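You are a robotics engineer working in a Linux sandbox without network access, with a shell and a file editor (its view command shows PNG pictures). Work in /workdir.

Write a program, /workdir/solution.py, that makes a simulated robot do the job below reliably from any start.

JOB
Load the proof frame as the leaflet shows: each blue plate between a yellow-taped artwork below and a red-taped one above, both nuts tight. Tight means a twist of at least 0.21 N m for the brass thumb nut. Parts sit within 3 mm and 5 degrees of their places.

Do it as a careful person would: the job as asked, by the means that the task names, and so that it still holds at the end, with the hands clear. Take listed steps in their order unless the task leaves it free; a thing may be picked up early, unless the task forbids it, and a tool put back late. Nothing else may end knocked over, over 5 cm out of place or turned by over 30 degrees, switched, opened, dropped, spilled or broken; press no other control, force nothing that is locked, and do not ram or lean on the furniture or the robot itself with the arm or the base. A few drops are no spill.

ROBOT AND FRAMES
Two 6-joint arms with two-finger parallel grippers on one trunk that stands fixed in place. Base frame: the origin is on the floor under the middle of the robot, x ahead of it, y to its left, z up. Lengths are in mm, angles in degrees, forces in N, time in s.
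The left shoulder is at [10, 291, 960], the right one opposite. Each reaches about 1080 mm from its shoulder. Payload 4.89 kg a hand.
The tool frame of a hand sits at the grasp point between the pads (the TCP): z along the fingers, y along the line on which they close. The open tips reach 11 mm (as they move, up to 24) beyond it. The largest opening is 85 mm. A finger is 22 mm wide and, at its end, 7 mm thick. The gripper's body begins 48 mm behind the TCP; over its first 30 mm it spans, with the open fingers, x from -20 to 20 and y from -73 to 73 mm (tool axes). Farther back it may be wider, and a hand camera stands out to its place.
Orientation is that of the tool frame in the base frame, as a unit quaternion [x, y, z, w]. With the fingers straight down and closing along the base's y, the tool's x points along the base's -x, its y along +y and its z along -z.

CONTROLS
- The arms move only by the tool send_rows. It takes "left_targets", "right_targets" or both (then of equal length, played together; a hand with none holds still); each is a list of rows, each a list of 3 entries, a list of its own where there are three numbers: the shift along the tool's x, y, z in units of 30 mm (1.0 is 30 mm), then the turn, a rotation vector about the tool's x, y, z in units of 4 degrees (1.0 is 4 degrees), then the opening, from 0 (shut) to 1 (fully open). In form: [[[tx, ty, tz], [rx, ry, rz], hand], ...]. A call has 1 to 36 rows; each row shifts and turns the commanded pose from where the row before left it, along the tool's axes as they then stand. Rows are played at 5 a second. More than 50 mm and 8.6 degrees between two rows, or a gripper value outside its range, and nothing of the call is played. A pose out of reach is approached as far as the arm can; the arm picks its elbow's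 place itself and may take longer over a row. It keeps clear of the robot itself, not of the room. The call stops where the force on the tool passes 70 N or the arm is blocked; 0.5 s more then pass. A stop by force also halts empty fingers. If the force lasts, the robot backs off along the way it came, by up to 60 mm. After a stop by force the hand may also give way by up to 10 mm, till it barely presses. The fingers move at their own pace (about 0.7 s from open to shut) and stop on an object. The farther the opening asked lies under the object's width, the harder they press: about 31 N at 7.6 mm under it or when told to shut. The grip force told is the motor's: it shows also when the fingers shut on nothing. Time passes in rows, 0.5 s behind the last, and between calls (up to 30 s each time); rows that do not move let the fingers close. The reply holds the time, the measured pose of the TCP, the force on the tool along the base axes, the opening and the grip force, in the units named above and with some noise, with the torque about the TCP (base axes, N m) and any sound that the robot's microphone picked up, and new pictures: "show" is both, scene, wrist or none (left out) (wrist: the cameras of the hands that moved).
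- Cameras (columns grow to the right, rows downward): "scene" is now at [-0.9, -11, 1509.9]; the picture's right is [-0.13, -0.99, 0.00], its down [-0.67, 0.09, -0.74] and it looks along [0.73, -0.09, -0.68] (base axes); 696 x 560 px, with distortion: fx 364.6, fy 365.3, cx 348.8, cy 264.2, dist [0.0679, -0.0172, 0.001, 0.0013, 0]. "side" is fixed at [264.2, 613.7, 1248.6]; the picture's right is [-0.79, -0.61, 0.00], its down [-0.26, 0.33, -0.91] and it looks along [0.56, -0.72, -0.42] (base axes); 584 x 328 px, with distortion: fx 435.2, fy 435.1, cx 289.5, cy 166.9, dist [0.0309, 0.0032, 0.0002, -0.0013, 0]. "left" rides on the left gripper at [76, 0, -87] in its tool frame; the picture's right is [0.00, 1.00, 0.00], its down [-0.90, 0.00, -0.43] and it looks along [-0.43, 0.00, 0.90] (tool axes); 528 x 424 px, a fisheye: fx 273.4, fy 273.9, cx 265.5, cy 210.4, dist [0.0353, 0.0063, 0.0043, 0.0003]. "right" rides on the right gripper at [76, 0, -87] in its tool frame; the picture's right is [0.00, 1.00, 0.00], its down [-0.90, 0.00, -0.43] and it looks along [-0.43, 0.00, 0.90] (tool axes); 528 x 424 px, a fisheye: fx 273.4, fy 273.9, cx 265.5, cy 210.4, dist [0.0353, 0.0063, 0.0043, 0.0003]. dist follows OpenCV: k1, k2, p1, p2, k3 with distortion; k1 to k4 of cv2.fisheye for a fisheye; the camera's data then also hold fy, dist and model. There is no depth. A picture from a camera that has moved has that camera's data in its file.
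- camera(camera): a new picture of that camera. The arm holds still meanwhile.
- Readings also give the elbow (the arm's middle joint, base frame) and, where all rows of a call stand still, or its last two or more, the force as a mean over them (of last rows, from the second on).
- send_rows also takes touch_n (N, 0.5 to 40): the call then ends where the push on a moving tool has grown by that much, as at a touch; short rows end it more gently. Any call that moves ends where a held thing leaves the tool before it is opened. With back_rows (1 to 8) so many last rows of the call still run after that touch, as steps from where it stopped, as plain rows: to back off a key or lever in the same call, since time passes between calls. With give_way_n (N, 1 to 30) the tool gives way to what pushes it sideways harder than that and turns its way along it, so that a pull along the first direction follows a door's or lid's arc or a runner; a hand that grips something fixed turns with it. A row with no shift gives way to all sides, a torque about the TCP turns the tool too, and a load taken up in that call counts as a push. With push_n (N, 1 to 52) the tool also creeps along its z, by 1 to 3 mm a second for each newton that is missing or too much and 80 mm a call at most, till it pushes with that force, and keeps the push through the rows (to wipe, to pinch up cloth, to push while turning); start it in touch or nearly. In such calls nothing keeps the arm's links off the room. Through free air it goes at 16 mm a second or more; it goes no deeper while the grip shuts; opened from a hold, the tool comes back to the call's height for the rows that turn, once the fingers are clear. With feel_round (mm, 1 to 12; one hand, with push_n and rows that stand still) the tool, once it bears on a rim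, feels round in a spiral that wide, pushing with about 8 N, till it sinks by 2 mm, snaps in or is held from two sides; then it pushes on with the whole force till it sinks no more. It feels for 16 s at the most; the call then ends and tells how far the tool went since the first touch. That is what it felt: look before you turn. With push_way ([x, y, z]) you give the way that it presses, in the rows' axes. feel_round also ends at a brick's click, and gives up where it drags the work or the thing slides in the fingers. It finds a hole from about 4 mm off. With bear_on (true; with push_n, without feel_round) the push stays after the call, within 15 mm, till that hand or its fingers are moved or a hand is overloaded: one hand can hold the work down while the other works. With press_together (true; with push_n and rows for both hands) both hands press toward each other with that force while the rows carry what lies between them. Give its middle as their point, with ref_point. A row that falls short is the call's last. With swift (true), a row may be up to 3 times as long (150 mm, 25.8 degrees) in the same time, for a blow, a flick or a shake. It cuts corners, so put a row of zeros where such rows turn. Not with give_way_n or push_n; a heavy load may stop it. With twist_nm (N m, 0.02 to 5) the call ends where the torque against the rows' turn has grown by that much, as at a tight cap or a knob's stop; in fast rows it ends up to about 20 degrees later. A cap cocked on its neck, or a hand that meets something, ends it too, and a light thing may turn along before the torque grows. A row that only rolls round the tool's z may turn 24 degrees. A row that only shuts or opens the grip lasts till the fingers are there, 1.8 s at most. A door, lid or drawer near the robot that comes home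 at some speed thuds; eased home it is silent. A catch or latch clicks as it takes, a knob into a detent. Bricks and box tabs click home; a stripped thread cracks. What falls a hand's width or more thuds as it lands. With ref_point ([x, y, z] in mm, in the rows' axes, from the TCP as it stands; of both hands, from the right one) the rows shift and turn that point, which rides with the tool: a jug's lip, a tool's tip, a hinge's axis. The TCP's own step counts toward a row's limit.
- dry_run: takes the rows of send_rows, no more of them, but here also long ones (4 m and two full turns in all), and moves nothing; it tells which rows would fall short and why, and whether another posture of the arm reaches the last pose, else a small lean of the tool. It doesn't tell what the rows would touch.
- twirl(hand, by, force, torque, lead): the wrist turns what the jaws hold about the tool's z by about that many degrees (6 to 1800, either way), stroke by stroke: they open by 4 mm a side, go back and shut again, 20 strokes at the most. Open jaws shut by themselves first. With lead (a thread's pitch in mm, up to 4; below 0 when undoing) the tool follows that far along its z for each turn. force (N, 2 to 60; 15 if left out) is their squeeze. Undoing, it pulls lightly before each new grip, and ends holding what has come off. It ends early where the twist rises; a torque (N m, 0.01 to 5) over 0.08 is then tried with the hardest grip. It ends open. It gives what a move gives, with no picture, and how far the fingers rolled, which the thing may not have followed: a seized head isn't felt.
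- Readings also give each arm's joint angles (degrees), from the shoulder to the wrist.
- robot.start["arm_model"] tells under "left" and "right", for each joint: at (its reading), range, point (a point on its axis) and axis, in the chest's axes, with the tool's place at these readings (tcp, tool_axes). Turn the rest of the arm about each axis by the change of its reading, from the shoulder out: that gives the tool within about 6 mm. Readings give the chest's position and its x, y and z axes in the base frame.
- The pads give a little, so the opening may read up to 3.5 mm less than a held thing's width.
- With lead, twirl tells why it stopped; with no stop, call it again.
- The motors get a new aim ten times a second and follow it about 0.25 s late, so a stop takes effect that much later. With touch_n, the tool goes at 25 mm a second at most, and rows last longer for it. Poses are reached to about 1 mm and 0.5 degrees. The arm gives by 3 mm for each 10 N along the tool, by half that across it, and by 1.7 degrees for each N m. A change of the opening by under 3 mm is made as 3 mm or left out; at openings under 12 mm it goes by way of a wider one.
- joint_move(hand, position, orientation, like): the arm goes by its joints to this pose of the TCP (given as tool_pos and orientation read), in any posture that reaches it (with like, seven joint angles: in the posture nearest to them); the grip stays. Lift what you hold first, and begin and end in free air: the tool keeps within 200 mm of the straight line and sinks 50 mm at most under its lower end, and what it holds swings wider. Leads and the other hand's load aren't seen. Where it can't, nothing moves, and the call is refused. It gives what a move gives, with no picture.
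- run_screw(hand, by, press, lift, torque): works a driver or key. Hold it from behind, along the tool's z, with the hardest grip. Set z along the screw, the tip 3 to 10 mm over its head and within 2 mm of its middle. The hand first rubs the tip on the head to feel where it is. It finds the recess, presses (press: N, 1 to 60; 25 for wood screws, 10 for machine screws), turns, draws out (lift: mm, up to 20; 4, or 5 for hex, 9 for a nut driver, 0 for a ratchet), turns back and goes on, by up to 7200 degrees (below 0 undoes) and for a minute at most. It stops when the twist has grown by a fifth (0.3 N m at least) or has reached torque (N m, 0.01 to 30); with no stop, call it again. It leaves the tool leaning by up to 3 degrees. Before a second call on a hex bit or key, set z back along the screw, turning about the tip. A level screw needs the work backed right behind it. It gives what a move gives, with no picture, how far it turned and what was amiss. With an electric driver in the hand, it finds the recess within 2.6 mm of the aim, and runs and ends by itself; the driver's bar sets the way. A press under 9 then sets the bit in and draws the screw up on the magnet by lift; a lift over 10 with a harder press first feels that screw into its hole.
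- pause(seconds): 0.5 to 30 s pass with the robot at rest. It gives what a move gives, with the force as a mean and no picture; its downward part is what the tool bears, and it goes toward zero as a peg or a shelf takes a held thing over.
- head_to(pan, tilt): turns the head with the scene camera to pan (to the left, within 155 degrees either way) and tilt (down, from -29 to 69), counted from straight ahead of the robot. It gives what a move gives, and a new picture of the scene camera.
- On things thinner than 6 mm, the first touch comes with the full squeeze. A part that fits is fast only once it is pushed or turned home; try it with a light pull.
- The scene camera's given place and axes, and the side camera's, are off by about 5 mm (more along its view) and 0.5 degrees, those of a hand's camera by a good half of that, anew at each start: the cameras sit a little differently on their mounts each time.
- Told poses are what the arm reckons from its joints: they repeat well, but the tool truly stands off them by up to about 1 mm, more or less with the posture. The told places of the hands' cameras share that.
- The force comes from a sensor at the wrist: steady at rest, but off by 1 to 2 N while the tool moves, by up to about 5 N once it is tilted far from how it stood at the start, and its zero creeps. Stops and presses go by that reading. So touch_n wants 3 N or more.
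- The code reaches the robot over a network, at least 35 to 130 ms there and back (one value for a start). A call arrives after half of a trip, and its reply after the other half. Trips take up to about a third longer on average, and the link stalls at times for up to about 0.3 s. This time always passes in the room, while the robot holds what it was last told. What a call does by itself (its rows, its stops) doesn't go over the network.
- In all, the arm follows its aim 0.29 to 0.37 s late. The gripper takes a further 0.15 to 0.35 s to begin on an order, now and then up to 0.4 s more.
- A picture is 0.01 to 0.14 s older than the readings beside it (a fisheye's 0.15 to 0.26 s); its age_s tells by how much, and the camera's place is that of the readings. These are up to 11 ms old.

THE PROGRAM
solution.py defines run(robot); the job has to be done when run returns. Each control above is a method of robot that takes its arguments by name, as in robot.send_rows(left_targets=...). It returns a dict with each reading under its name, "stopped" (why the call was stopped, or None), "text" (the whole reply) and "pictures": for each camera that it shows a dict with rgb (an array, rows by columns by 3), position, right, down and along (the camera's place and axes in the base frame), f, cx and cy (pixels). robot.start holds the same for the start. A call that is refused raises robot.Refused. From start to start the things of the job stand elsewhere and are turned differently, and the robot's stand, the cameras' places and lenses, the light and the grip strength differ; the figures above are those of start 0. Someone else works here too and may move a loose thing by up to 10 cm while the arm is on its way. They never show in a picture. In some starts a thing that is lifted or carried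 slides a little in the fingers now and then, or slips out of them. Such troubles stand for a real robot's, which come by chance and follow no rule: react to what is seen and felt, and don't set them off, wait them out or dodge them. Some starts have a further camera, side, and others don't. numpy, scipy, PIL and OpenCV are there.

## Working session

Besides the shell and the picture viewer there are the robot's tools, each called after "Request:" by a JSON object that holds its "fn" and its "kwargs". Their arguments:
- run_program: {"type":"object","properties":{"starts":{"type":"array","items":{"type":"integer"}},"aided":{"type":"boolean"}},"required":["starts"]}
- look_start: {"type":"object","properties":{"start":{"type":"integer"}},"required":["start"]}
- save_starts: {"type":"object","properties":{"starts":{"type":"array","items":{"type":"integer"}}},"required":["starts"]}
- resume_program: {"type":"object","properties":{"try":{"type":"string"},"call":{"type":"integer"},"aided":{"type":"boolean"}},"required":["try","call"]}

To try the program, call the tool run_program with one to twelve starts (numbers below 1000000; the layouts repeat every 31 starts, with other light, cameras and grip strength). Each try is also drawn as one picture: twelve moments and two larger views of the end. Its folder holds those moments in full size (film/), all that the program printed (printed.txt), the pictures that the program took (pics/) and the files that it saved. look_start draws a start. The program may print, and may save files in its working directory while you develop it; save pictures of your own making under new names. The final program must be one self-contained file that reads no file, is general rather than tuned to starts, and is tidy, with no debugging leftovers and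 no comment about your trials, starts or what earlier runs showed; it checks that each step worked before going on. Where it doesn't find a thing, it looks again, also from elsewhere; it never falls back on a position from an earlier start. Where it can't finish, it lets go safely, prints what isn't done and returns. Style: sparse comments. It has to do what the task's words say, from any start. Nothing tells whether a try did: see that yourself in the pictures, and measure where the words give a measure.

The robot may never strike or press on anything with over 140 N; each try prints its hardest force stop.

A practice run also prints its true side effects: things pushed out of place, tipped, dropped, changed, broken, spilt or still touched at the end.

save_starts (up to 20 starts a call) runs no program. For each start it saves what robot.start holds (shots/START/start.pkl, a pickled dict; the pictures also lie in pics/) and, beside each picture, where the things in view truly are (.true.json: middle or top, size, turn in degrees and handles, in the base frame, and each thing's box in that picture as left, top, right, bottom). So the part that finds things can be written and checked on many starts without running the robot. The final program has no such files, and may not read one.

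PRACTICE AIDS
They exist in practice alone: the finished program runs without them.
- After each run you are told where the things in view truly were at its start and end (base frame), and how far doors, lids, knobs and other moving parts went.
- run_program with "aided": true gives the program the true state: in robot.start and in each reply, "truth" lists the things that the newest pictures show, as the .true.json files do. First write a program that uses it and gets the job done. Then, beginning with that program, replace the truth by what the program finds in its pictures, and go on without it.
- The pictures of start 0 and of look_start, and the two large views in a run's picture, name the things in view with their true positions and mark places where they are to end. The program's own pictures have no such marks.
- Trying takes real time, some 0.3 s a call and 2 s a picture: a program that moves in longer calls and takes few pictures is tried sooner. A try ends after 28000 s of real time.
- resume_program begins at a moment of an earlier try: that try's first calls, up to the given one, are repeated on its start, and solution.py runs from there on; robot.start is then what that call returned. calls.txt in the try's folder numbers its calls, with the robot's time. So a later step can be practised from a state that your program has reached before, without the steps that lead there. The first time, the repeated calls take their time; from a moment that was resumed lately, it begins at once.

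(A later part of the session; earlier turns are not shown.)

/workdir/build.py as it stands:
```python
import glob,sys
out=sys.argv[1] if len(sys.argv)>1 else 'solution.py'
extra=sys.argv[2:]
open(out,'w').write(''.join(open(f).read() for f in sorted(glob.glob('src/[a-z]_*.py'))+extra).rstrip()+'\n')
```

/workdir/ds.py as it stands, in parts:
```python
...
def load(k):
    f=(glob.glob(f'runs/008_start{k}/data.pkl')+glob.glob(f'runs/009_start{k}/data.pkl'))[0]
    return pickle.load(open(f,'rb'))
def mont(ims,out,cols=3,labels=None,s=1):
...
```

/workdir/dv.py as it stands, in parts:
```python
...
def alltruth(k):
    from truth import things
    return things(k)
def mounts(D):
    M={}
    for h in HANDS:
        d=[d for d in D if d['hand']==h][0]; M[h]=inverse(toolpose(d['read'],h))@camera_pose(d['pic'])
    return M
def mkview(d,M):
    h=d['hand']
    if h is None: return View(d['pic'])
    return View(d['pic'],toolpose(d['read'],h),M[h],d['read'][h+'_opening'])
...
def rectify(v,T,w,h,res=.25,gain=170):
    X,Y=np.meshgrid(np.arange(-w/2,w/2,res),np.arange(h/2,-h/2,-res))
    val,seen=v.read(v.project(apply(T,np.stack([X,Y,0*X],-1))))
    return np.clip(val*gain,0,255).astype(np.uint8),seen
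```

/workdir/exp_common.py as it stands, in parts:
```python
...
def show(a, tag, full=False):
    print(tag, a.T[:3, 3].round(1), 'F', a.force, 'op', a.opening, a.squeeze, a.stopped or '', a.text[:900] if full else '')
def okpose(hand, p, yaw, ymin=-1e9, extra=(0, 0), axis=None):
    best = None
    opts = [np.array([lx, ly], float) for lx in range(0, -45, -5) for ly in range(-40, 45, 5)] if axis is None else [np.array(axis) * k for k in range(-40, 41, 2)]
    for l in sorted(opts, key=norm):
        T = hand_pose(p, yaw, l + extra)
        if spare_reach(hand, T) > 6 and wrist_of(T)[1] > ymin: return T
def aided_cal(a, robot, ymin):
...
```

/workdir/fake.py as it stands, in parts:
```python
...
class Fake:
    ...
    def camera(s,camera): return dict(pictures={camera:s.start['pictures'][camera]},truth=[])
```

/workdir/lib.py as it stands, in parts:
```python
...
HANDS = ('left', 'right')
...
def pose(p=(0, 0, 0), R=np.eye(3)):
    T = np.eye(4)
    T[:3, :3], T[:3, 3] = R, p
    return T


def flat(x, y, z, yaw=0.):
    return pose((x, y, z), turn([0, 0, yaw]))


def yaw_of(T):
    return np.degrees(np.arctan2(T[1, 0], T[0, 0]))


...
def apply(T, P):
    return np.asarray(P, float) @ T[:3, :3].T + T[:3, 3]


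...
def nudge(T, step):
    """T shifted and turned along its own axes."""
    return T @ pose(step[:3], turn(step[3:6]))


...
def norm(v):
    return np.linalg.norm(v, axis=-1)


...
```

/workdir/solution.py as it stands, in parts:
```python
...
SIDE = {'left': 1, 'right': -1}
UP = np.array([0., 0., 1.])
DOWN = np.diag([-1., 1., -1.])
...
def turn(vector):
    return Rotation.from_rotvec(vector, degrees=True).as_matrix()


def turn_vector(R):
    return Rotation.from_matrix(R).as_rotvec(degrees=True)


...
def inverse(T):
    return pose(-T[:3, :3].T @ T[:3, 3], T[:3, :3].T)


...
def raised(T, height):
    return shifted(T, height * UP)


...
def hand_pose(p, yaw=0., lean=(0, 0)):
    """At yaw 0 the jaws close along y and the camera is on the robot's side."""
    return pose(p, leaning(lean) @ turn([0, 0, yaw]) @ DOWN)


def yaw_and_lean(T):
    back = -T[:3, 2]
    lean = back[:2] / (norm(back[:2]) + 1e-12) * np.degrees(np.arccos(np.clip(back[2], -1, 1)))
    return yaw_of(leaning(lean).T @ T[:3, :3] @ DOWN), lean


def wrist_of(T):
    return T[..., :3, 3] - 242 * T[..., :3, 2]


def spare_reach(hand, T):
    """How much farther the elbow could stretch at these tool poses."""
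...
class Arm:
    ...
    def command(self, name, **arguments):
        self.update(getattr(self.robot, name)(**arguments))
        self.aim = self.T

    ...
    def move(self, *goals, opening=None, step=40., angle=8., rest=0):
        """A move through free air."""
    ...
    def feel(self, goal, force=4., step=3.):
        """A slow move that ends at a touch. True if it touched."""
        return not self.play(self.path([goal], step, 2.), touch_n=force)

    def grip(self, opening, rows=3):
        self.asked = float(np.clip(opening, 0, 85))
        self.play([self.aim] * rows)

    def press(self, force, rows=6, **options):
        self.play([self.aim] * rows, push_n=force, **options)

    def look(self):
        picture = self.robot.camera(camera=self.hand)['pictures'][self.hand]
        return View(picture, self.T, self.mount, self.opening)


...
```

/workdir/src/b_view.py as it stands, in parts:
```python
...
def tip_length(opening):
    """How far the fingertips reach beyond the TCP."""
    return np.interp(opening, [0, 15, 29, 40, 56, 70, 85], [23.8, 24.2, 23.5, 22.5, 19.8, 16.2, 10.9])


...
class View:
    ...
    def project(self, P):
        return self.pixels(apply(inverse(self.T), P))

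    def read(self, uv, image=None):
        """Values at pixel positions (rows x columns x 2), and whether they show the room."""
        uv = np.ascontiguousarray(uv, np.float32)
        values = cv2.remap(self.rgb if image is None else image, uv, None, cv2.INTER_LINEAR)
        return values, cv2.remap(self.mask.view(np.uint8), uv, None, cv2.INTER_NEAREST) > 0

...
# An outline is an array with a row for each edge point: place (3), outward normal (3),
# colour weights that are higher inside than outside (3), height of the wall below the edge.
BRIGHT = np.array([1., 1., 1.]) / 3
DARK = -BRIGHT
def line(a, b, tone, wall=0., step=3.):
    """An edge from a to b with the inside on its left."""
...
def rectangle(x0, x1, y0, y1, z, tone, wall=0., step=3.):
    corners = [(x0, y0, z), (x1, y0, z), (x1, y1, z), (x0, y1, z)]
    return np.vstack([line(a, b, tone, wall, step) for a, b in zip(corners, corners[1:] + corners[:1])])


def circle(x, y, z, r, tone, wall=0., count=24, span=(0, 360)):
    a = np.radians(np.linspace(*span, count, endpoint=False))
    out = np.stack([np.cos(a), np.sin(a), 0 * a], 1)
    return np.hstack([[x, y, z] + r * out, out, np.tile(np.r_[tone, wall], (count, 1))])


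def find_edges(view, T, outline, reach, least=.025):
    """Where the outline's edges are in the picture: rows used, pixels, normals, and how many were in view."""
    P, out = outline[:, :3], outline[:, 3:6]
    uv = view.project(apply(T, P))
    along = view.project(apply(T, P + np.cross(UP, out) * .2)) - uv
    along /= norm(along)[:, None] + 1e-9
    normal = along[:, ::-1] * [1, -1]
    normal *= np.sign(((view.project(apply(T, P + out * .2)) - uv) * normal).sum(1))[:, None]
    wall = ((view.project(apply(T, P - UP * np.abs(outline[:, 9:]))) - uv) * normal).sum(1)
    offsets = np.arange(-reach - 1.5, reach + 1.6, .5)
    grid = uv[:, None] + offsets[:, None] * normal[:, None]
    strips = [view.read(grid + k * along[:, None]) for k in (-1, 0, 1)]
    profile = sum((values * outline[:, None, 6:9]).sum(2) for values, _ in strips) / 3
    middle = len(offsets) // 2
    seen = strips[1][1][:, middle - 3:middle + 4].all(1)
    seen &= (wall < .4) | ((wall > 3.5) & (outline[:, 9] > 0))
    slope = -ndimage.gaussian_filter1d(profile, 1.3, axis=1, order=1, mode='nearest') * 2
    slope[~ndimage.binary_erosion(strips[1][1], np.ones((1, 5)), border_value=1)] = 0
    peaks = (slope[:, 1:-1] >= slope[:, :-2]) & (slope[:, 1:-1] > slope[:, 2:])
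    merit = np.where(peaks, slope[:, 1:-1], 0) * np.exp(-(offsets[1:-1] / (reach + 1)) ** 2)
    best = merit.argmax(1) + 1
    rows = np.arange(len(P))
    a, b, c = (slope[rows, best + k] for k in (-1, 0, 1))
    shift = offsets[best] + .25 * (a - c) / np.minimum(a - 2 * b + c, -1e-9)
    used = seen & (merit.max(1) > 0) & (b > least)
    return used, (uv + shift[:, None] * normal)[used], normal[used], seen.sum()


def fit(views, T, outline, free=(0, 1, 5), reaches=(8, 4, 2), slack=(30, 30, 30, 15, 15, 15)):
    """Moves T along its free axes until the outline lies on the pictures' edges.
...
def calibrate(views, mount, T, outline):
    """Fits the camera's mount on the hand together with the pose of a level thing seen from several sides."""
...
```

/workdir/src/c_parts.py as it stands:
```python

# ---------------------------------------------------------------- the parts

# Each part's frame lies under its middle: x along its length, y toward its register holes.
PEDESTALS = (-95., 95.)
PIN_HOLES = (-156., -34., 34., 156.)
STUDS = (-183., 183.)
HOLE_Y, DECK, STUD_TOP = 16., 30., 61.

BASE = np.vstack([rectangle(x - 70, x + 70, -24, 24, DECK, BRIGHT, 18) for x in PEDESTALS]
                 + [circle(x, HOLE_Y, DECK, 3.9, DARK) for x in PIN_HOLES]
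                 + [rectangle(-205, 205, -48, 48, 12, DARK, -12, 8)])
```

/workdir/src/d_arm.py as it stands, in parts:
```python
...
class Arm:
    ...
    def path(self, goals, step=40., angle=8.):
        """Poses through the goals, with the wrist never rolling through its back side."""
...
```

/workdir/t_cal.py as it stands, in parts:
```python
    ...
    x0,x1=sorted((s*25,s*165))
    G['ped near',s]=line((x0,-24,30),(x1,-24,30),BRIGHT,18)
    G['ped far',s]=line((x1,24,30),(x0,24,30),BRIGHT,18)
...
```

View /workdir/tmp/m.png

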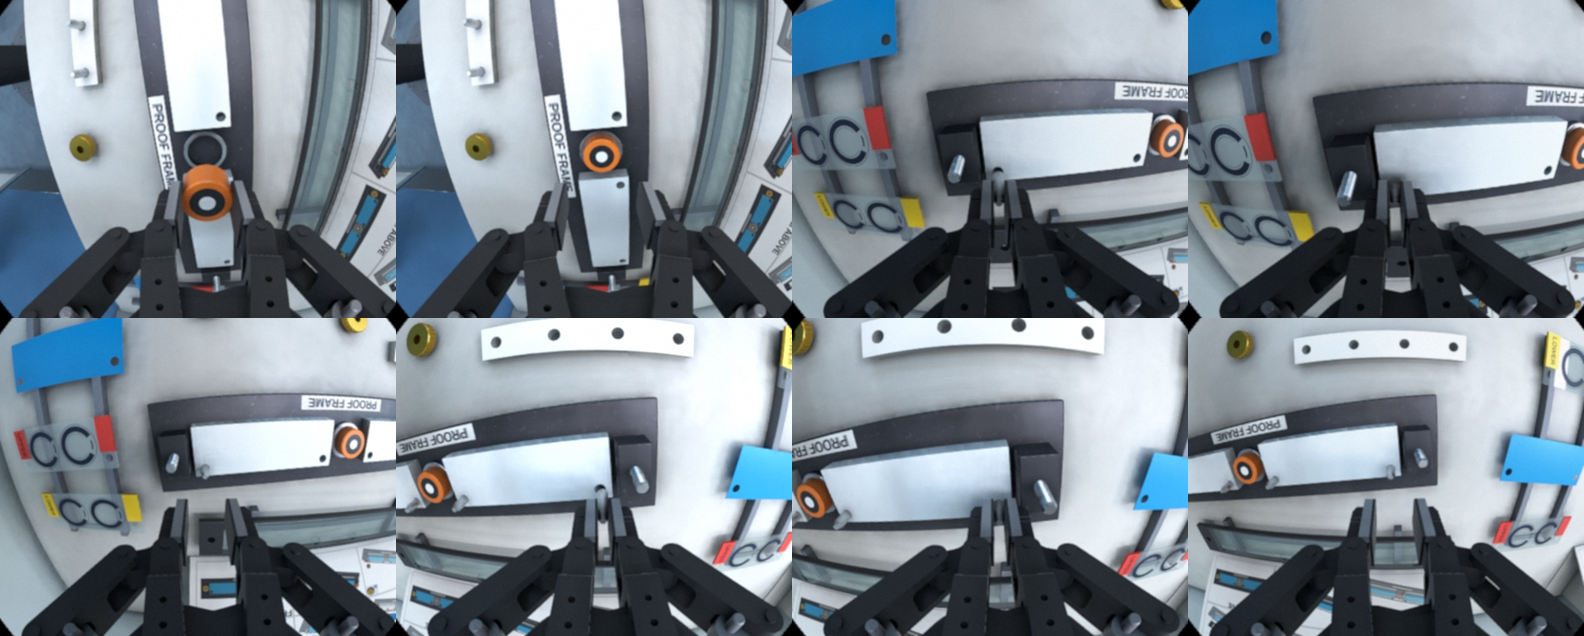

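```bash
cd /workdir && sed -i 's/HOLE_Y, DECK, STUD_TOP = 16., 30., 61./HOLE_Y, FLOOR, DECK, STUD_TOP = 16., 13., 29., 61./; s/DECK, BRIGHT, 18)/DECK, BRIGHT, 16)/; s/-48, 48, 12, DARK, -12, 8)/-48, 48, FLOOR, DARK, -FLOOR, 8)/' src/c_parts.py && sed -i 's/,30)/,29)/g; s/,16,30,/,16,29,/; s/48,12)/48,13)/g; s/BRIGHT,18/BRIGHT,16/' t_cal.py && python t_cal.py | cut -c1-130 | awk 'NR<5||NR>14' && cat >> dv.py <<'E'
def calibrated(k):
    import os
    D=ds.load(k); f=f'tmp/cal{k}.pkl'
    if not os.path.exists(f):
        M=mounts(D); b=[t for t in alltruth(k) if 'base' in t['name']][0]; B={}
        for h in HANDS:
            V=[mkview(d,M) for d in D if d['hand']==h and d['tag']=='cal']
            M[h],B[h],_=calibrate(V,M[h],flat(*b['centre'][:2],740,b['yaw']),BASE)
        pickle.dump((M,B),open(f,'wb'))
    M,B=pickle.load(open(f,'rb'))
    return D,M,B
def grid(im,w,h,res,g=10):
    im=im.copy()
    for x in np.arange(-(w//2//g)*g,w/2,g):
        for y in np.arange(-(h//2//g)*g,h/2,g):
            cv2.circle(im,(int(round((x+w/2)/res)),int(round((h/2-y)/res))),1,(255,0,255) if (x or y) else (0,255,0),-1)
    return im
KS=(0,1,3,6,7,9,11)
E
python - <<'E'
from dv import *
ims=[]
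for k,name,h in ((0,'red','right'),(1,'yellow','left'),(9,'blue','right'),(6,'yellow','left')):
    D,M,B=calibrated(k)
    t=[t for t in alltruth(k) if name in t['name'] and (t['centre'][1]>0)==(h=='left')][0]
    d=[d for d in D if name in d['tag'] and d['hand']==h][0]
    im,_=rectify(mkview(d,M),flat(*t['centre'][:2],755,t['yaw']),160,76,.2); ims.append(grid(im,160,76,.2))
ds.mont(ims,'tmp/m.png',2)
ims=[]
for k in (0,9):
    D,M,B=calibrated(k); t=[t for t in alltruth(k) if 'lid' in t['name']][0]
    L=[d for d in D if d['tag']=='lid']
    for d,x in ((L[1],-120),(L[2],120)):
        im,_=rectify(mkview(d,M),flat(*t['centre'][:2],762,t['yaw'])@pose((x,0,0)),200,100,.25); ims.append(grid(im,200,100,.25))
ds.mont(ims,'tmp/m2.png',2)
E
```

```text
0 right mount [ 2.2  -4.07  2.24] [-0.4  -0.18  0.48] base [ 0.16  0.61 -0.65] -85.08 0.79
0 left mount [-0.88  0.65  1.39] [ 0.17  0.23 -0.29] base [ 0.16  0.14 -0.65] -84.7 0.93
1 right mount [-0.26 -1.95  0.62] [-0.29  0.3   0.24] base [-0.64  1.25 -0.59] 87.83 0.93
1 left mount [-0.15  1.72  1.4 ] [-0.11 -0.1   0.54] base [-0.81  0.28 -0.9 ] 87.69 0.92
('ped near', -1) 70 [0.08] [0.12]
('ped far', -1) 75 [0.22] [0.23]
('ped xhi', -1) 82 [0.18] [0.24]
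('ped xlo', -1) 49 [0.29] [0.58]
('ped near', 1) 69 [0.1] [0.14]
('ped far', 1) 76 [0.2] [0.21]
('ped xhi', 1) 51 [0.41] [0.68]
('ped xlo', 1) 73 [0.16] [0.2]
('hole', -156) 51 [-0.05  0.02 -0.16] [0.16 0.14 0.18]
('hole', -34) 77 [-0.04  0.03 -0.23] [0.19 0.14 0.15]
('hole', 34) 77 [-0.01  0.01 -0.21] [0.2  0.15 0.16]
('hole', 156) 54 [ 0.07 -0.01 -0.12] [0.38 0.15 0.19]
('plate near', 0) 48 [-0.3] [0.23]
('plate far', 0) 78 [-0.52] [0.3]
('plate xhi', 0) 56 [-0.58] [0.72]
('plate xlo', 0) 44 [-0.48] [0.32]
```

View /workdir/tmp/m.png

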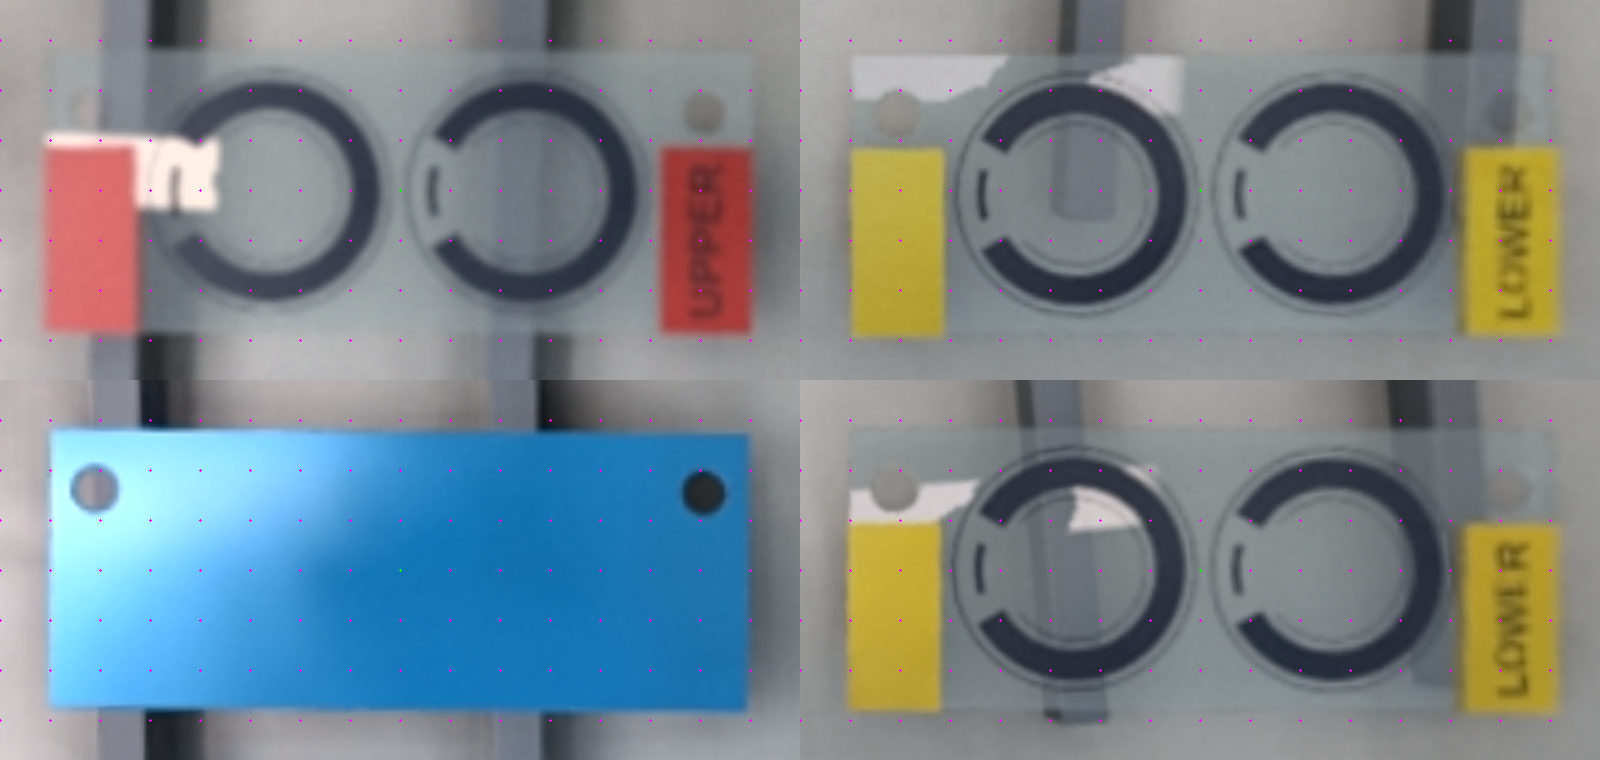

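View /workdir/tmp/m2.png

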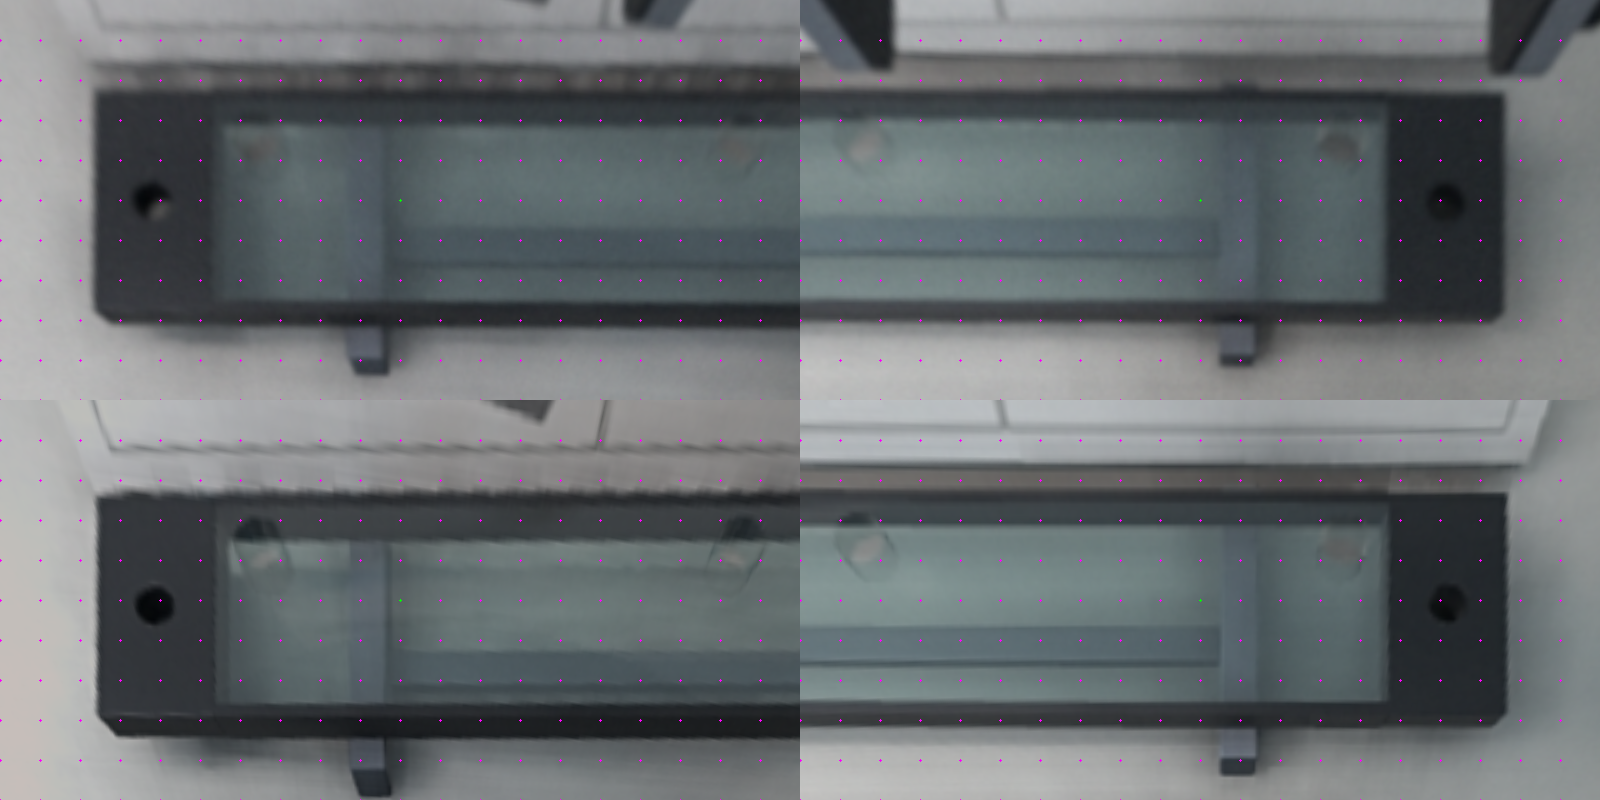

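```bash
cd /workdir && rm -f tmp/cal*.pkl && python - <<'E'
s=open('src/c_parts.py').read()
i=s.index('BASE = ')
s=s[:i]+'''BASE = np.vstack([rectangle(x - 70.1, x + 70.1, -24.1, 24.1, DECK, BRIGHT, 16) for x in PEDESTALS]
                 + [circle(x, HOLE_Y, DECK, 3.9, DARK) for x in PIN_HOLES])

'''
open('src/c_parts.py','w').write(s)
E
cat >> dv.py <<'E'
def geofit(cases,make,p0,reaches=(4,2,1.5),free=()):
    """cases: list of (views,T); make(p)->outline of constant length"""
    p=np.array(p0,float); Ts=[T for V,T in cases]; n=len(p); free=list(free); m=len(free)
    x=np.r_[p,np.zeros(m*len(cases))]
    def P(x,i):
        s=np.zeros(6); s[free]=x[n+i*m:n+i*m+m]; return nudge(Ts[i],s)
    for reach in reaches:
        O=make(x[:n]); F=[(i,v,*find_edges(v,P(x,i),O,reach)) for i,(V,T) in enumerate(cases) for v in V]
        def mis(x):
            O=make(x[:n]); PP=[P(x,i) for i in range(len(cases))]
            return np.concatenate([((v.project(apply(PP[i],O[u,:3]))-uv)*nn).sum(1) for i,v,u,uv,nn,_ in F]+[(x[:n]-p)*.05])
        r=least_squares(mis,x,loss='cauchy',f_scale=.4,max_nfev=12); x=r.x
    print('geo',x[:n],'rms',np.median(np.abs(r.fun)).round(3),'n',len(r.fun))
    return x[:n],[P(x,i) for i in range(len(cases))]
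def rectn(x0,x1,y0,y1,z,tone,wall,nx,ny):
    out=[]
    c=[(x0,y0,z),(x1,y0,z),(x1,y1,z),(x0,y1,z)]
    for a,b,n in zip(c,c[1:]+c[:1],(nx,ny,nx,ny)):
        out.append(line(a,b,tone,wall,norm(np.subtract(a,b))/(n+.5)))
    return np.vstack(out)
E
python - <<'E'
from dv import *
cases=[]
for k in KS:
    D,M,B=calibrated(k); b=[t for t in alltruth(k) if 'base' in t['name']][0]
    for h in HANDS:
        cases.append(([mkview(d,M) for d in D if d['hand']==h and d['tag']=='cal'],B[h])); print(k,h,B[h][:3,3]-[*b['centre'][:2],740],round(yaw_of(B[h]),2),end=' | ')
print()
geofit(cases,lambda p:rectn(-p[0],p[0],-p[1],p[1],p[2],DARK,-12,50,12),[205,48,12.5])
geofit(cases,lambda p:rectn(p[0],p[1],p[2],p[3],p[4],BRIGHT,0,30,4),[-55,55,-45,-30,12.5])
geofit(cases,lambda p:np.vstack([circle(0,0,p[0],p[1],BRIGHT,10),circle(0,0,p[0],p[2],DARK,0)]),[23,20,17])
for name,tone in (('red',np.array([.7,-.35,-.35])),('yellow',np.array([.3,.3,-.6])),('blue',np.array([-.5,0,.5]))):
    cases=[]
    for k in KS:
        D,M,B=calibrated(k)
        for h in HANDS:
            t=[t for t in alltruth(k) if name in t['name'] and (t['centre'][1]>-150)==(h=='left')][0]
            if t['tilt']>1: continue
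            V=[mkview(d,M) for d in D if d['hand']==h and ('art' in d['tag'] or 'plate' in d['tag'])]
            cases.append((V,flat(*t['centre'][:2],t['foot_top_z'][0]+B[h][2,3]-740,t['yaw'])))
    if name=='blue':
        geofit(cases,lambda p:np.vstack([rectn(-p[0],p[0],-p[1],p[1],p[2],tone,0,40,16)]+[circle(s*p[3],p[4],p[2],p[5],-tone) for s in (-1,1)]),[70,28,1,61,16,4.6],free=(0,1,5))
    else:
        geofit(cases,lambda p:np.vstack([rectn(p[0],p[1],p[2],p[3],p[4],tone,0,6,12),rectn(-p[1],-p[0],p[2],p[3],p[4],tone,0,6,12)]+[circle(s*p[5],0,p[6],r,t,0,30,(-135,140)) for s in (-1,1) for r,t in ((p[7],DARK),(p[8],BRIGHT))]),[52,70,-28,9,2,25.5,1,22,16.5],free=(0,1,5))
cases=[]
for k in KS:
    D,M,B=calibrated(k); t=[t for t in alltruth(k) if 'lid' in t['name']][0]
    cases.append(([mkview(d,M) for d in D if d['tag']=='lid'],flat(*t['centre'][:2],14+B['right'][2,3],t['yaw'])))
p,Ts=geofit(cases,lambda p:np.vstack([rectn(-p[0],p[0],-p[1],p[1],p[2],DARK,-8,60,12),rectn(-p[0],p[0],-p[1],p[1],p[3],DARK,0,60,12)[:60]]+[circle(s*p[4],0,p[2],p[5],DARK) for s in (-1,1)]),[197,28,8,0,182,4.8],free=(0,1,5))
for T in Ts: print(T[:3,3],round(yaw_of(T),2),end=' | ')
E
```

```text
0 left [ 0.18  0.18 -0.71] -84.7 | 0 right [0.06 0.31 0.12] -84.92 | 1 left [-0.8   0.32 -0.89] 87.7 | 1 right [-0.73  1.13 -0.35] 87.88 | 3 left [-0.43 -0.28 -0.22] -93.39 | 3 right [-0.39 -0.26 -0.7 ] -93.26 | 6 left [-0.49  0.41 -0.24] -90.74 | 6 right [-0.47  0.25 -0.29] -90.53 | 7 left [-0.74 -0.47  0.01] -85.58 | 7 right [ 0.24 -0.08  0.14] -85.94 | 9 left [-0.81  0.5  -1.22] -90.12 | 9 right [-0.14  0.53 -0.56] -90.01 | 11 left [-0.28  0.17  0.59] -94.55 | 11 right [-0.01 -0.02  0.13] -94.12 | 
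geo [204.89  47.89  11.89] rms 0.193 n 6068
geo [-55.18  55.21 -46.12 -31.78  13.3 ] rms 0.143 n 5371
geo [20.97 19.73 16.12] rms 0.165 n 3513
geo [ 51.91  70.2  -28.31   9.08   2.76  25.5    3.21  21.86  16.17] rms 0.188 n 5778
geo [ 51.97  70.26 -28.3    9.04   2.55  25.52   3.03  21.87  16.2 ] rms 0.153 n 5867
geo [70.   27.98  0.59 61.01 15.93  4.24] rms 0.193 n 5093
geo [196.76  28.15   7.94   0.5  182.01   4.52] rms 0.253 n 4223
[ 939.84 -149.66  754.12] -90.06 | [ 939.59 -148.92  753.65] -89.96 | [939.97 -99.97 753.3 ] -89.89 | [ 990.29 -199.97  753.71] -89.83 | [ 940.32 -149.79  754.14] -90.19 | [ 989.8  -100.21  753.44] -90.01 | [ 939.94 -249.82  754.13] -89.9 | 
```

```bash
cd /workdir && python - <<'E'
s=open('src/c_parts.py').read()
i=s.index('PEDESTALS = ')
s=s[:i]+'''PEDESTALS = (-95., 95.)
PIN_HOLES = (-156., -34., 34., 156.)
STUDS = (-182., 182.)
HOLE_Y, FLOOR, DECK, STUD_TOP = 16., 12.5, 29., 61.
THICK = {'yellow': 3., 'blue': 1., 'red': 3., 'lid': 8.}
TONE = {'yellow': np.array([.3, .3, -.6]), 'red': np.array([.7, -.35, -.35]), 'blue': np.array([-.5, 0, .5])}

DECKS = np.vstack([rectangle(x - 70.1, x + 70.1, -24.1, 24.1, DECK, BRIGHT, 16) for x in PEDESTALS]
                  + [circle(x, HOLE_Y, DECK, 3.9, DARK) for x in PIN_HOLES])
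RIM = np.vstack([rectangle(-204.9, 204.9, -47.9, 47.9, 11.9, DARK, -12, 5),
                 rectangle(-55.2, 55.2, -46.1, -31.8, 13.3, BRIGHT)])
BASE = np.vstack([DECKS, RIM])


def artwork(colour):
    tapes = [rectangle(x - 9.1, x + 9.1, -28.3, 9.1, 2.7, TONE[colour]) for x in (-61.1, 61.1)]
    rings = [circle(x, 0, 3, r, tone, span=(-135, 145)) for x in (-25.5, 25.5) for r, tone in ((21.9, DARK), (16.2, BRIGHT))]
    return np.vstack(tapes + rings)


OUTLINE = {
    'yellow': artwork('yellow'),
    'red': artwork('red'),
    'blue': np.vstack([rectangle(-70, 70, -28, 28, .8, TONE['blue'])]
                      + [circle(x, HOLE_Y, .8, 4.25, -TONE['blue'], count=16) for x in (-61, 61)]),
    'lid': np.vstack([rectangle(-196.8, 196.8, -28.1, 28.1, 8, DARK, -8, 4), rectangle(-196.8, 196.8, -28.1, 28.1, .3, DARK, 0, 4)]
                     + [circle(x, 0, 8, 4.5, DARK, count=16) for x in STUDS]),
}
'''
open('src/c_parts.py','w').write(s)
s=open('src/b_view.py').read()
s=s.replace('''    wall = ((view.project(apply(T, P - UP * np.abs(outline[:, 9:]))) - uv) * normal).sum(1)
''','''    wall = ((view.project(apply(T, P - UP * outline[:, 9:10])) - uv) * normal).sum(1)
''')
s=s.replace("seen &= (wall < .4) | ((wall > 3.5) & (outline[:, 9] > 0))","seen &= (wall < .4) | ((wall > 3.5) & (outline[:, 6:9].sum(1) > .5))")
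s=s.replace("height of the wall below the edge.","height of the wall below (or, if negative, above) the edge.")
open('src/b_view.py','w').write(s)
s=open('src/c_parts.py').read()
s=s.replace("11.9, DARK, -12, 5)","11.9, DARK, 12, 5)").replace("8, DARK, -8, 4)","8, DARK, 8, 4)").replace(".3, DARK, 0, 4)",".3, DARK, -8, 4)")
open('src/c_parts.py','w').write(s)
E
cat > exp2.py <<'E'

def grasp_of(width, low, dx=0, flip=0, side=0, fwd=0):
    R = turn([fwd, 0, 0]) @ turn([0, side, 0]) @ turn([0, 0, 180 * flip]) @ DOWN
    tip = R @ [0, 0, tip_length(width)]
    return pose(np.array([dx, 0, low + 11 * abs(R[2, 0]) + width / 2 * abs(R[2, 1]) * 0]) - tip, R)
def pick_grasp(hand, A, C, width, low, ymin):
    best = None
    for flip in (0, 1):
        for side in range(-34, 35, 2):
            G = grasp_of(width, low, 0, flip, side)
            if all(spare_reach(hand, raised(T @ G, z)) > 3 and wrist_of(T @ G)[1] > ymin for T in (A, C) for z in (0, 60)):
                c = abs(side) + (3 if G[2, 0] < 0 else 0)
                if best is None or c < best[0]: best = c, G, flip, side
    print('grasp', best[2:]); return best[1]
def run(robot):
    np.set_printoptions(precision=2, suppress=True)
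    robot.start['pictures'] = {h: robot.camera(camera=h)['pictures'][h] for h in HANDS}
    L, R = Arm(robot, 'left'), Arm(robot, 'right')
    M = pickle.load(open('/workdir/tmp/cal0.pkl', 'rb'))[0] if 0 else None
    ymin = -415
    robot.start['truth'] = [dict(name='base', centre=[812, -187, 771], yaw=-85)]
    S = {'right': dict(yellow=(908, -485, -89), blue=(723, -485, -90), red=(821, -502, -88)), 'left': dict(yellow=(696, 200, -92), blue=(812, 167, -94), red=(925, 184, -91))}
    BB = {}
    for a in (R, L):
        B = BB[a.hand] = aided_cal(a, robot, ymin); z = DECK
        for c in ('yellow', 'blue', 'red'):
            x, y, yaw = S[a.hand][c]; A = flat(x, y, B[2, 3] + 14, yaw); C = B @ pose((-95 * SIDE[a.hand], 0, z))
            G = pick_grasp(a.hand, A, C, 56, -6, ymin)
            a.move(raised(a.aim, max(0, 850 - a.aim[2, 3])), raised(A @ G, 75), opening=70, rest=3)
            A, sh = fit([a.look()], A, OUTLINE[c], range(6)); print(c, A[:3, 3], turn_vector(A[:3, :3]), sh)
            A = flat(*A[:3, 3], yaw_of(A))
            a.move(raised(A @ G, 15)); a.feel(A @ G, 5, 5); show(a, 'down'); a.grip(0, 4); show(a, 'grip')
            a.move(raised(a.aim, 75), raised(C @ G, 60), raised(C @ G, 26), rest=3)
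            v = a.look(); P, sh = fit([v], a.T @ inverse(G), OUTLINE[c], range(6)); H = inverse(P) @ a.T; d = inverse(a.T @ inverse(G)) @ P
            B2, sh2 = fit([v], B, RIM); print('in hand', d[:3, 3], turn_vector(d[:3, :3]), sh, 'base', (B2 - B)[:3, 3], yaw_of(B2) - yaw_of(B), sh2)
            a.move(raised(C @ H, 21), rest=2); e = inverse(C) @ a.T @ inverse(H); print('err', e[:3, 3], turn_vector(e[:3, :3]))
            a.feel(raised(C @ H, -2), 5, 2); e = inverse(C) @ a.T @ inverse(H); show(a, 'placed %s' % e[:3, 3])
            a.look(); a.grip(68); a.move(raised(a.aim, 60), rest=3)
            P, sh = fit([a.look()], C, OUTLINE[c], range(6)); d = inverse(C) @ P; print('lies', d[:3, 3], turn_vector(d[:3, :3]), sh)
            z += THICK[c]
        a.move(hand_pose([450, 500, 1000]) if a is L else hand_pose([450, -330, 950]))
    pickle.dump((R.mount, L.mount, BB), open('cal.pkl', 'wb'))
    print(repr(R.mount.round(5).tolist()), repr(BB['right'].round(5).tolist()))
E
python build.py solution.py exp_common.py exp2.py && python -c "import solution"
```

```text
(no output)
```

Request:
{"fn": "resume_program", "kwargs": {"try": "runs/010_start0", "call": 85}}

```text
start 0: the program ran to its end; ended at 330 s after 100 calls; force stops 0; side effects: none; picture: runs/011_start0/film.png
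truly, at the start (base frame, mm): proof frame base middle [812.0, -187.0, 771.0], turned -85.0 degrees; yellow-taped lower artwork middle [696.0, 200.0, 755.0], turned -92.0 degrees; red-taped upper artwork middle [925.0, 184.0, 755.0], turned -91.0 degrees; small blue test plate middle [812.0, 167.0, 754.0], turned -94.0 degrees; register pin middle [700.0, 27.0, 757.0], turned -90.0 degrees; register pin middle [700.0, -18.0, 757.0], turned -90.0 degrees; yellow-taped lower artwork middle [908.0, -485.0, 755.0], turned -89.0 degrees; red-taped upper artwork middle [821.0, -502.0, 755.0], turned -88.0 degrees; small blue test plate middle [723.0, -485.0, 754.0], turned -90.0 degrees; register pin middle [700.0, -63.0, 757.0], turned -90.0 degrees; register pin middle [700.0, -108.0, 757.0], turned -90.0 degrees; orange light meter middle [658.0, -408.0, 750.0], turned -165.0 degrees; clear pressure lid middle [940.0, -150.0, 758.0], turned -90.0 degrees; brass thumb nut middle [680.0, -185.0, 747.0], turned 160.0 degrees; brass thumb nut middle [686.0, -337.0, 747.0], turned -113.0 degrees
truly, at the end (base frame, mm): proof frame base middle [812.0, -187.0, 771.0], turned -85.0 degrees; yellow-taped lower artwork middle [803.0, -92.0, 770.0], turned -85.0 degrees; red-taped upper artwork middle [803.0, -92.0, 774.0], turned -85.0 degrees; small blue test plate middle [803.0, -92.0, 772.0], turned -85.0 degrees; register pin middle [814.0, -30.0, 770.0], turned -79.0 degrees; register pin middle [825.0, -151.0, 770.0], turned -73.0 degrees; yellow-taped lower artwork middle [820.0, -281.0, 770.0], turned -85.0 degrees; red-taped upper artwork middle [820.0, -282.0, 774.0], turned -85.0 degrees; small blue test plate middle [820.0, -281.0, 772.0], turned -85.0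 degrees; register pin middle [831.0, -219.0, 770.0], turned -92.0 degrees; register pin middle [842.0, -341.0, 770.0], turned -89.0 degrees; orange light meter middle [812.0, -186.0, 763.0], turned 106.0 degrees; clear pressure lid middle [940.0, -150.0, 758.0], turned -90.0 degrees; brass thumb nut middle [680.0, -185.0, 747.0], turned 160.0 degrees; brass thumb nut middle [686.0, -337.0, 747.0], turned -113.0 degrees; red mesh tin middle [755.0, 690.0, 749.0], turned -90.0 degrees
2  2.3] op 55.9 30.6 stopped in row 12 (right hand): the force on the tool changed by as much as was asked; the commanded pose now lies on the row's line, as far along as the tool got 
lies [ 0.27 -0.82  0.29] [ 0.06 -0.14  0.07] 1.0
cal [ 74.44   0.54 -86.86] [ 811.71 -186.68  740.38] -84.86 0.7043756670224119
grasp (0, 0)
yellow [696.52 199.76 754.27] [  0.49  -0.74 -92.31] 1.0
down [696.5 199.6 768.7] F [0.3 0.8 0.9] op 70.4 0.1  
grip [696.5 199.6 768.8] F [0.48 0.65 0.74] op 55.9 31.0  
in hand [-0.35 -0.   -0.12] [ 0.08 -0.22  0.02] 0.9702380952380952 base [ 0.47 -0.06  0.  ] 0.022078543888724766 0.8859060402684564
err [ 0.54 -0.35 21.19] [-0.16 -0.12 -0.18]
placed [ 0.55 -0.25  0.39] [803.1 -93.  783.7] F [-0.7  0.5  2.2] op 55.9 31.4 stopped in row 12 (left hand): the force on the tool changed by as much as was asked; the commanded pose now lies on the row's line, as far along as the tool got 
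lies [ 0.41 -0.24  0.04] [ 0.15 -0.07 -0.15] 1.0
grasp (0, 0)
blue [811.83 166.52 754.2 ] [  0.25  -0.25 -93.83] 1.0
down [811.4 166.5 767.8] F [0.5 1.3 0.9] op 68.9 0.0  
grip [811.4 166.5 768.2] F [0.02 0.96 0.78] op 55.9 30.5  
in hand [-0.14  0.02  0.19] [0.17 0.01 0.04] 1.0 base [ 0.26 -0.03  0.  ] -0.012762457482892842 0.7935483870967742
err [-0.5   0.19 20.71] [-0.06  0.1   0.09]
placed [-0.3  -0.01  4.9 ] [803.2 -91.9 790.9] F [-0.1  0.9  0.6] op 55.9 31.2 stopped in row 12 (left hand): the force on the tool changed by as much as was asked; the commanded pose now lies on the row's line, as far along as the tool got 
lies [-0.57  0.3   0.23] [-0.55  0.22  0.07] 0.8875
grasp (0, 0)
red [925.3  184.27 754.36] [  0.21  -0.17 -91.53] 1.0
down [925.3 184.  767.9] F [0.  0.1 0.3] op 70.7 0.0  
grip [925.3 184.  768.2] F [0.15 0.11 0.49] op 55.9 30.7  
in hand [-0.28 -0.01  0.32] [ 0.03 -0.04  0.  ] 0.9940476190476191 base [ 0.14 -0.15  0.  ] -0.03284776293298819 0.8662420382165605
err [-0.02  0.64 20.94] [0.36 0.11 0.13]
placed [-0.21  0.5   5.84] [803.7 -92.1 792.7] F [0.2 0.9 1.9] op 55.9 31.1 stopped in row 12 (left hand): the force on the tool changed by as much as was asked; the commanded pose now lies on the row's line, as far along as the tool got 
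lies [-0.37  0.23  0.11] [0.33 0.13 0.13] 1.0
[[-0.00222, -0.90062, -0.4346, 77.3889], [1.0, -0.00105, -0.00293, -4.01759], [0.00218, -0.4346, 0.90062, -84.93373], [0.0, 0.0, 0.0, 1.0]] [[0.09375, 0.9956, 0.0, 811.4939], [-0.9956, 0.09375, 0.0, -186.80659], [0.0, 0.0, 1.0, 739.36565], [0.0, 0.0, 0.0, 1.0]]
```

```bash
cd /workdir && head -22 runs/011_start0/printed.txt | cut -c1-150; tail -2 runs/011_start0/calls.txt; cat > exp3.py <<'E'

def grasp_of(width, low, dx=0, flip=0, side=0, fwd=0):
    R = turn([fwd, 0, 0]) @ turn([0, side, 0]) @ turn([0, 0, 180 * flip]) @ DOWN
    tip = R @ [0, 0, tip_length(width)]
    return pose(np.array([dx, 0, low + 11 * abs(R[2, 0])]) - tip, R)
def pick_grasp(hand, A, C, width, low, ymin):
    best = None
    for flip in (0, 1):
        for side in range(-34, 35, 2):
            G = grasp_of(width, low, 0, flip, side)
            if all(spare_reach(hand, raised(T @ G, z)) > 1 and wrist_of(T @ G)[1] > ymin for T in (A, C) for z in (0, 60)):
                c = abs(side) + (3 if G[2, 0] < 0 else 0)
                if best is None or c < best[0]: best = c, G, flip, side
    print('grasp', best[2:]); return best[1]
def run(robot):
    np.set_printoptions(precision=2, suppress=True)
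    robot.start['pictures'] = {h: robot.camera(camera=h)['pictures'][h] for h in HANDS}
    L, R = Arm(robot, 'left'), Arm(robot, 'right'); a = R; ymin = -415
    R.mount = np.array([[-0.00222, -0.90062, -0.4346, 77.3889], [1.0, -0.00105, -0.00293, -4.01759], [0.00218, -0.4346, 0.90062, -84.93373], [0.0, 0.0, 0.0, 1.0]])
    B = np.array([[0.09375, 0.9956, 0.0, 811.4939], [-0.9956, 0.09375, 0.0, -186.80659], [0.0, 0.0, 1.0, 739.36565], [0.0, 0.0, 0.0, 1.0]])
    V = []
    for dy in (-110, 110):
        a.move(okpose('right', [915, -150 + dy, 870], 0, ymin), opening=85, rest=3); V.append(a.look())
    A, sh = fit(V, flat(940, -150, B[2, 3] + 14, -90), OUTLINE['lid']); print('lid', A[:3, 3], yaw_of(A), sh)
    B2, sh = fit(V, B, RIM); print('base', B2[:3, 3], yaw_of(B2), sh)
    C = B @ pose((0, 0, DECK + 7)); G = pick_grasp('right', A, C, 56, -1, ymin)
    a.move(raised(A @ G, 60), opening=70, rest=3); a.look()
    a.move(raised(A @ G, 15)); a.feel(A @ G, 5, 5); show(a, 'down'); a.grip(0, 4); show(a, 'grip')
    a.move(raised(a.aim, 70), step=15, rest=2); show(a, 'lifted')
    a.move(raised(C @ G, 50), raised(C @ G, 32), step=20, rest=3)
    v = a.look(); P, sh = fit([v], a.T @ inverse(G), OUTLINE['lid'], (1, 2, 4, 5)); H = inverse(P) @ a.T; d = inverse(a.T @ inverse(G)) @ P
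    B2, sh2 = fit([v], B, RIM); print('in hand', d[:3, 3], turn_vector(d[:3, :3]), sh, 'base', (B2 - B)[:3, 3], yaw_of(B2) - yaw_of(B), sh2)
    def where(tag): e = inverse(C) @ a.T @ inverse(H); show(a, f'{tag} {e[:3, 3]} {turn_vector(e[:3, :3])}')
    a.move(raised(C @ H, 29), rest=2); where('over')
    a.feel(raised(C @ H, -2), 4, 2); where('down'); a.look()
    if (inverse(C) @ a.T @ inverse(H))[2, 3] > 3:
        a.press(10, feel_round=3); where('felt'); a.look()
    a.grip(68); a.move(raised(a.aim, 70), rest=3); a.look()
    a.move(hand_pose([760, -190, 930]), opening=85, rest=3); P, sh = fit([a.look()], C, OUTLINE['lid'], (0, 1, 2, 4, 5)); d = inverse(C) @ P; print('lies', d[:3, 3], turn_vector(d[:3, :3]), sh)
    if abs(d[2, 3]) > 3: return
    for (x, y), s, off in (((686, -337), 182, 0), ((680, -185), -182, 1.5)):
        a.move(hand_pose([x, y, 860]), opening=46); a.move(hand_pose([x, y, 768.5]), rest=2); a.grip(0); show(a, 'nut grip')
        g = a.T[:3, 3] - [x, y, 740]; g[1] = 0
        q = apply(B, (s, 0, STUD_TOP)) + g + [off, 0, 0]
        a.move(hand_pose([x, y, 870]), hand_pose([q[0], q[1], 870]), hand_pose(q + 5 * UP), rest=3); a.look(); print('err', a.T[:3, 3] - q)
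        a.feel(hand_pose(q - 25 * UP), 4, 1.5); show(a, 'nut down %s' % (a.T[:3, 3] - q))
        a.press(6, feel_round=3); show(a, 'nut feel %s' % (a.T[:3, 3] - q)); a.look()
        for i in range(6):
            t0 = a.text
            a.command('twirl', hand='right', by=720 if i == 0 else 1800, lead=1.25, torque=.3)
            print('twirl', a.T[:3, 3] - q, yaw_and_lean(a.T)[0], a.force, a.opening, a.stopped, [l for l in a.text.split('\n') if not l.startswith(('left', 'right_', 'chest', 'head'))])
            a.look()
            if a.stopped: break
        a.asked = 46; a.move(raised(a.aim, 60), rest=2)
        a.move(hand_pose([q[0], q[1], 880]))
E
python build.py solution.py exp_common.py exp3.py && python -c "import solution"
```

```text
cal [ 77.39  -4.02 -84.93] [ 811.49 -186.81  739.37] -84.62 0.9002659574468085
grasp (1, -16)
yellow [ 907.61 -485.17  753.68] [  0.66  -0.25 -89.06] 1.0
down [ 907.2 -480.1  768.7] F [ 1.  -0.4  1.6] op 70.4 0.1  
grip [ 907.1 -480.   768.7] F [ 1.05 -0.45  1.88] op 55.9 31.1  
in hand [ 0.05 -0.29  0.94] [ 0.35  0.06 -0.  ] 1.0 base [-0.2  -0.06  0.  ] 0.07158095362180461 0.8141592920353983
err [-0.01 -0.06 20.69] [-0.    0.21  0.05]
placed [0.06 0.   0.32] [ 820.2 -275.9  783.8] F [ 1.5 -0.3  4.7] op 55.9 30.8  
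lies [-0.01  0.12  0.94] [0.93 0.32 0.  ] 1.0
grasp (1, -16)
blue [ 723.32 -484.52  753.32] [  0.94   0.95 -89.99] 0.925
down [ 722.6 -479.3  769. ] F [ 0.9 -0.5  1.2] op 70.7 0.1  
grip [ 722.6 -479.3  769.1] F [ 1.02 -0.35  1.5 ] op 55.9 30.5  
in hand [-0.17 -0.25  0.82] [0.31 0.3  0.04] 0.9191176470588235 base [-0.47  0.09  0.  ] 0.050610879794831476 0.6982758620689655
err [-0.18  0.06 21.1 ] [-0.02  0.29 -0.07]
placed [0.24 0.27 5.3 ] [ 820.5 -276.3  791.9] F [1.9 0.  1.8] op 55.9 31.4 stopped in row 11 (right hand): the force on the tool changed by as much a
lies [0.23 0.53 1.52] [-0.39  0.92  0.06] 0.8125
grasp (1, -20)
red [ 820.73 -501.79  753.44] [  1.21  -0.73 -87.79] 1.0
down [ 820.2 -495.4  770.5] F [ 1.6 -0.3  1.8] op 71.2 0.0  
grip [ 820.1 -495.5  770.6] F [ 1.54 -0.11  1.77] op 55.9 30.8  
in hand [-0.14 -0.29 -0.62] [ 0.46 -0.54  0.05] 1.0 base [-0.24  0.22  0.  ] 0.13739291265881093 0.8301886792452831
184 325.4 s camera
185 330.0 s send_rows
```

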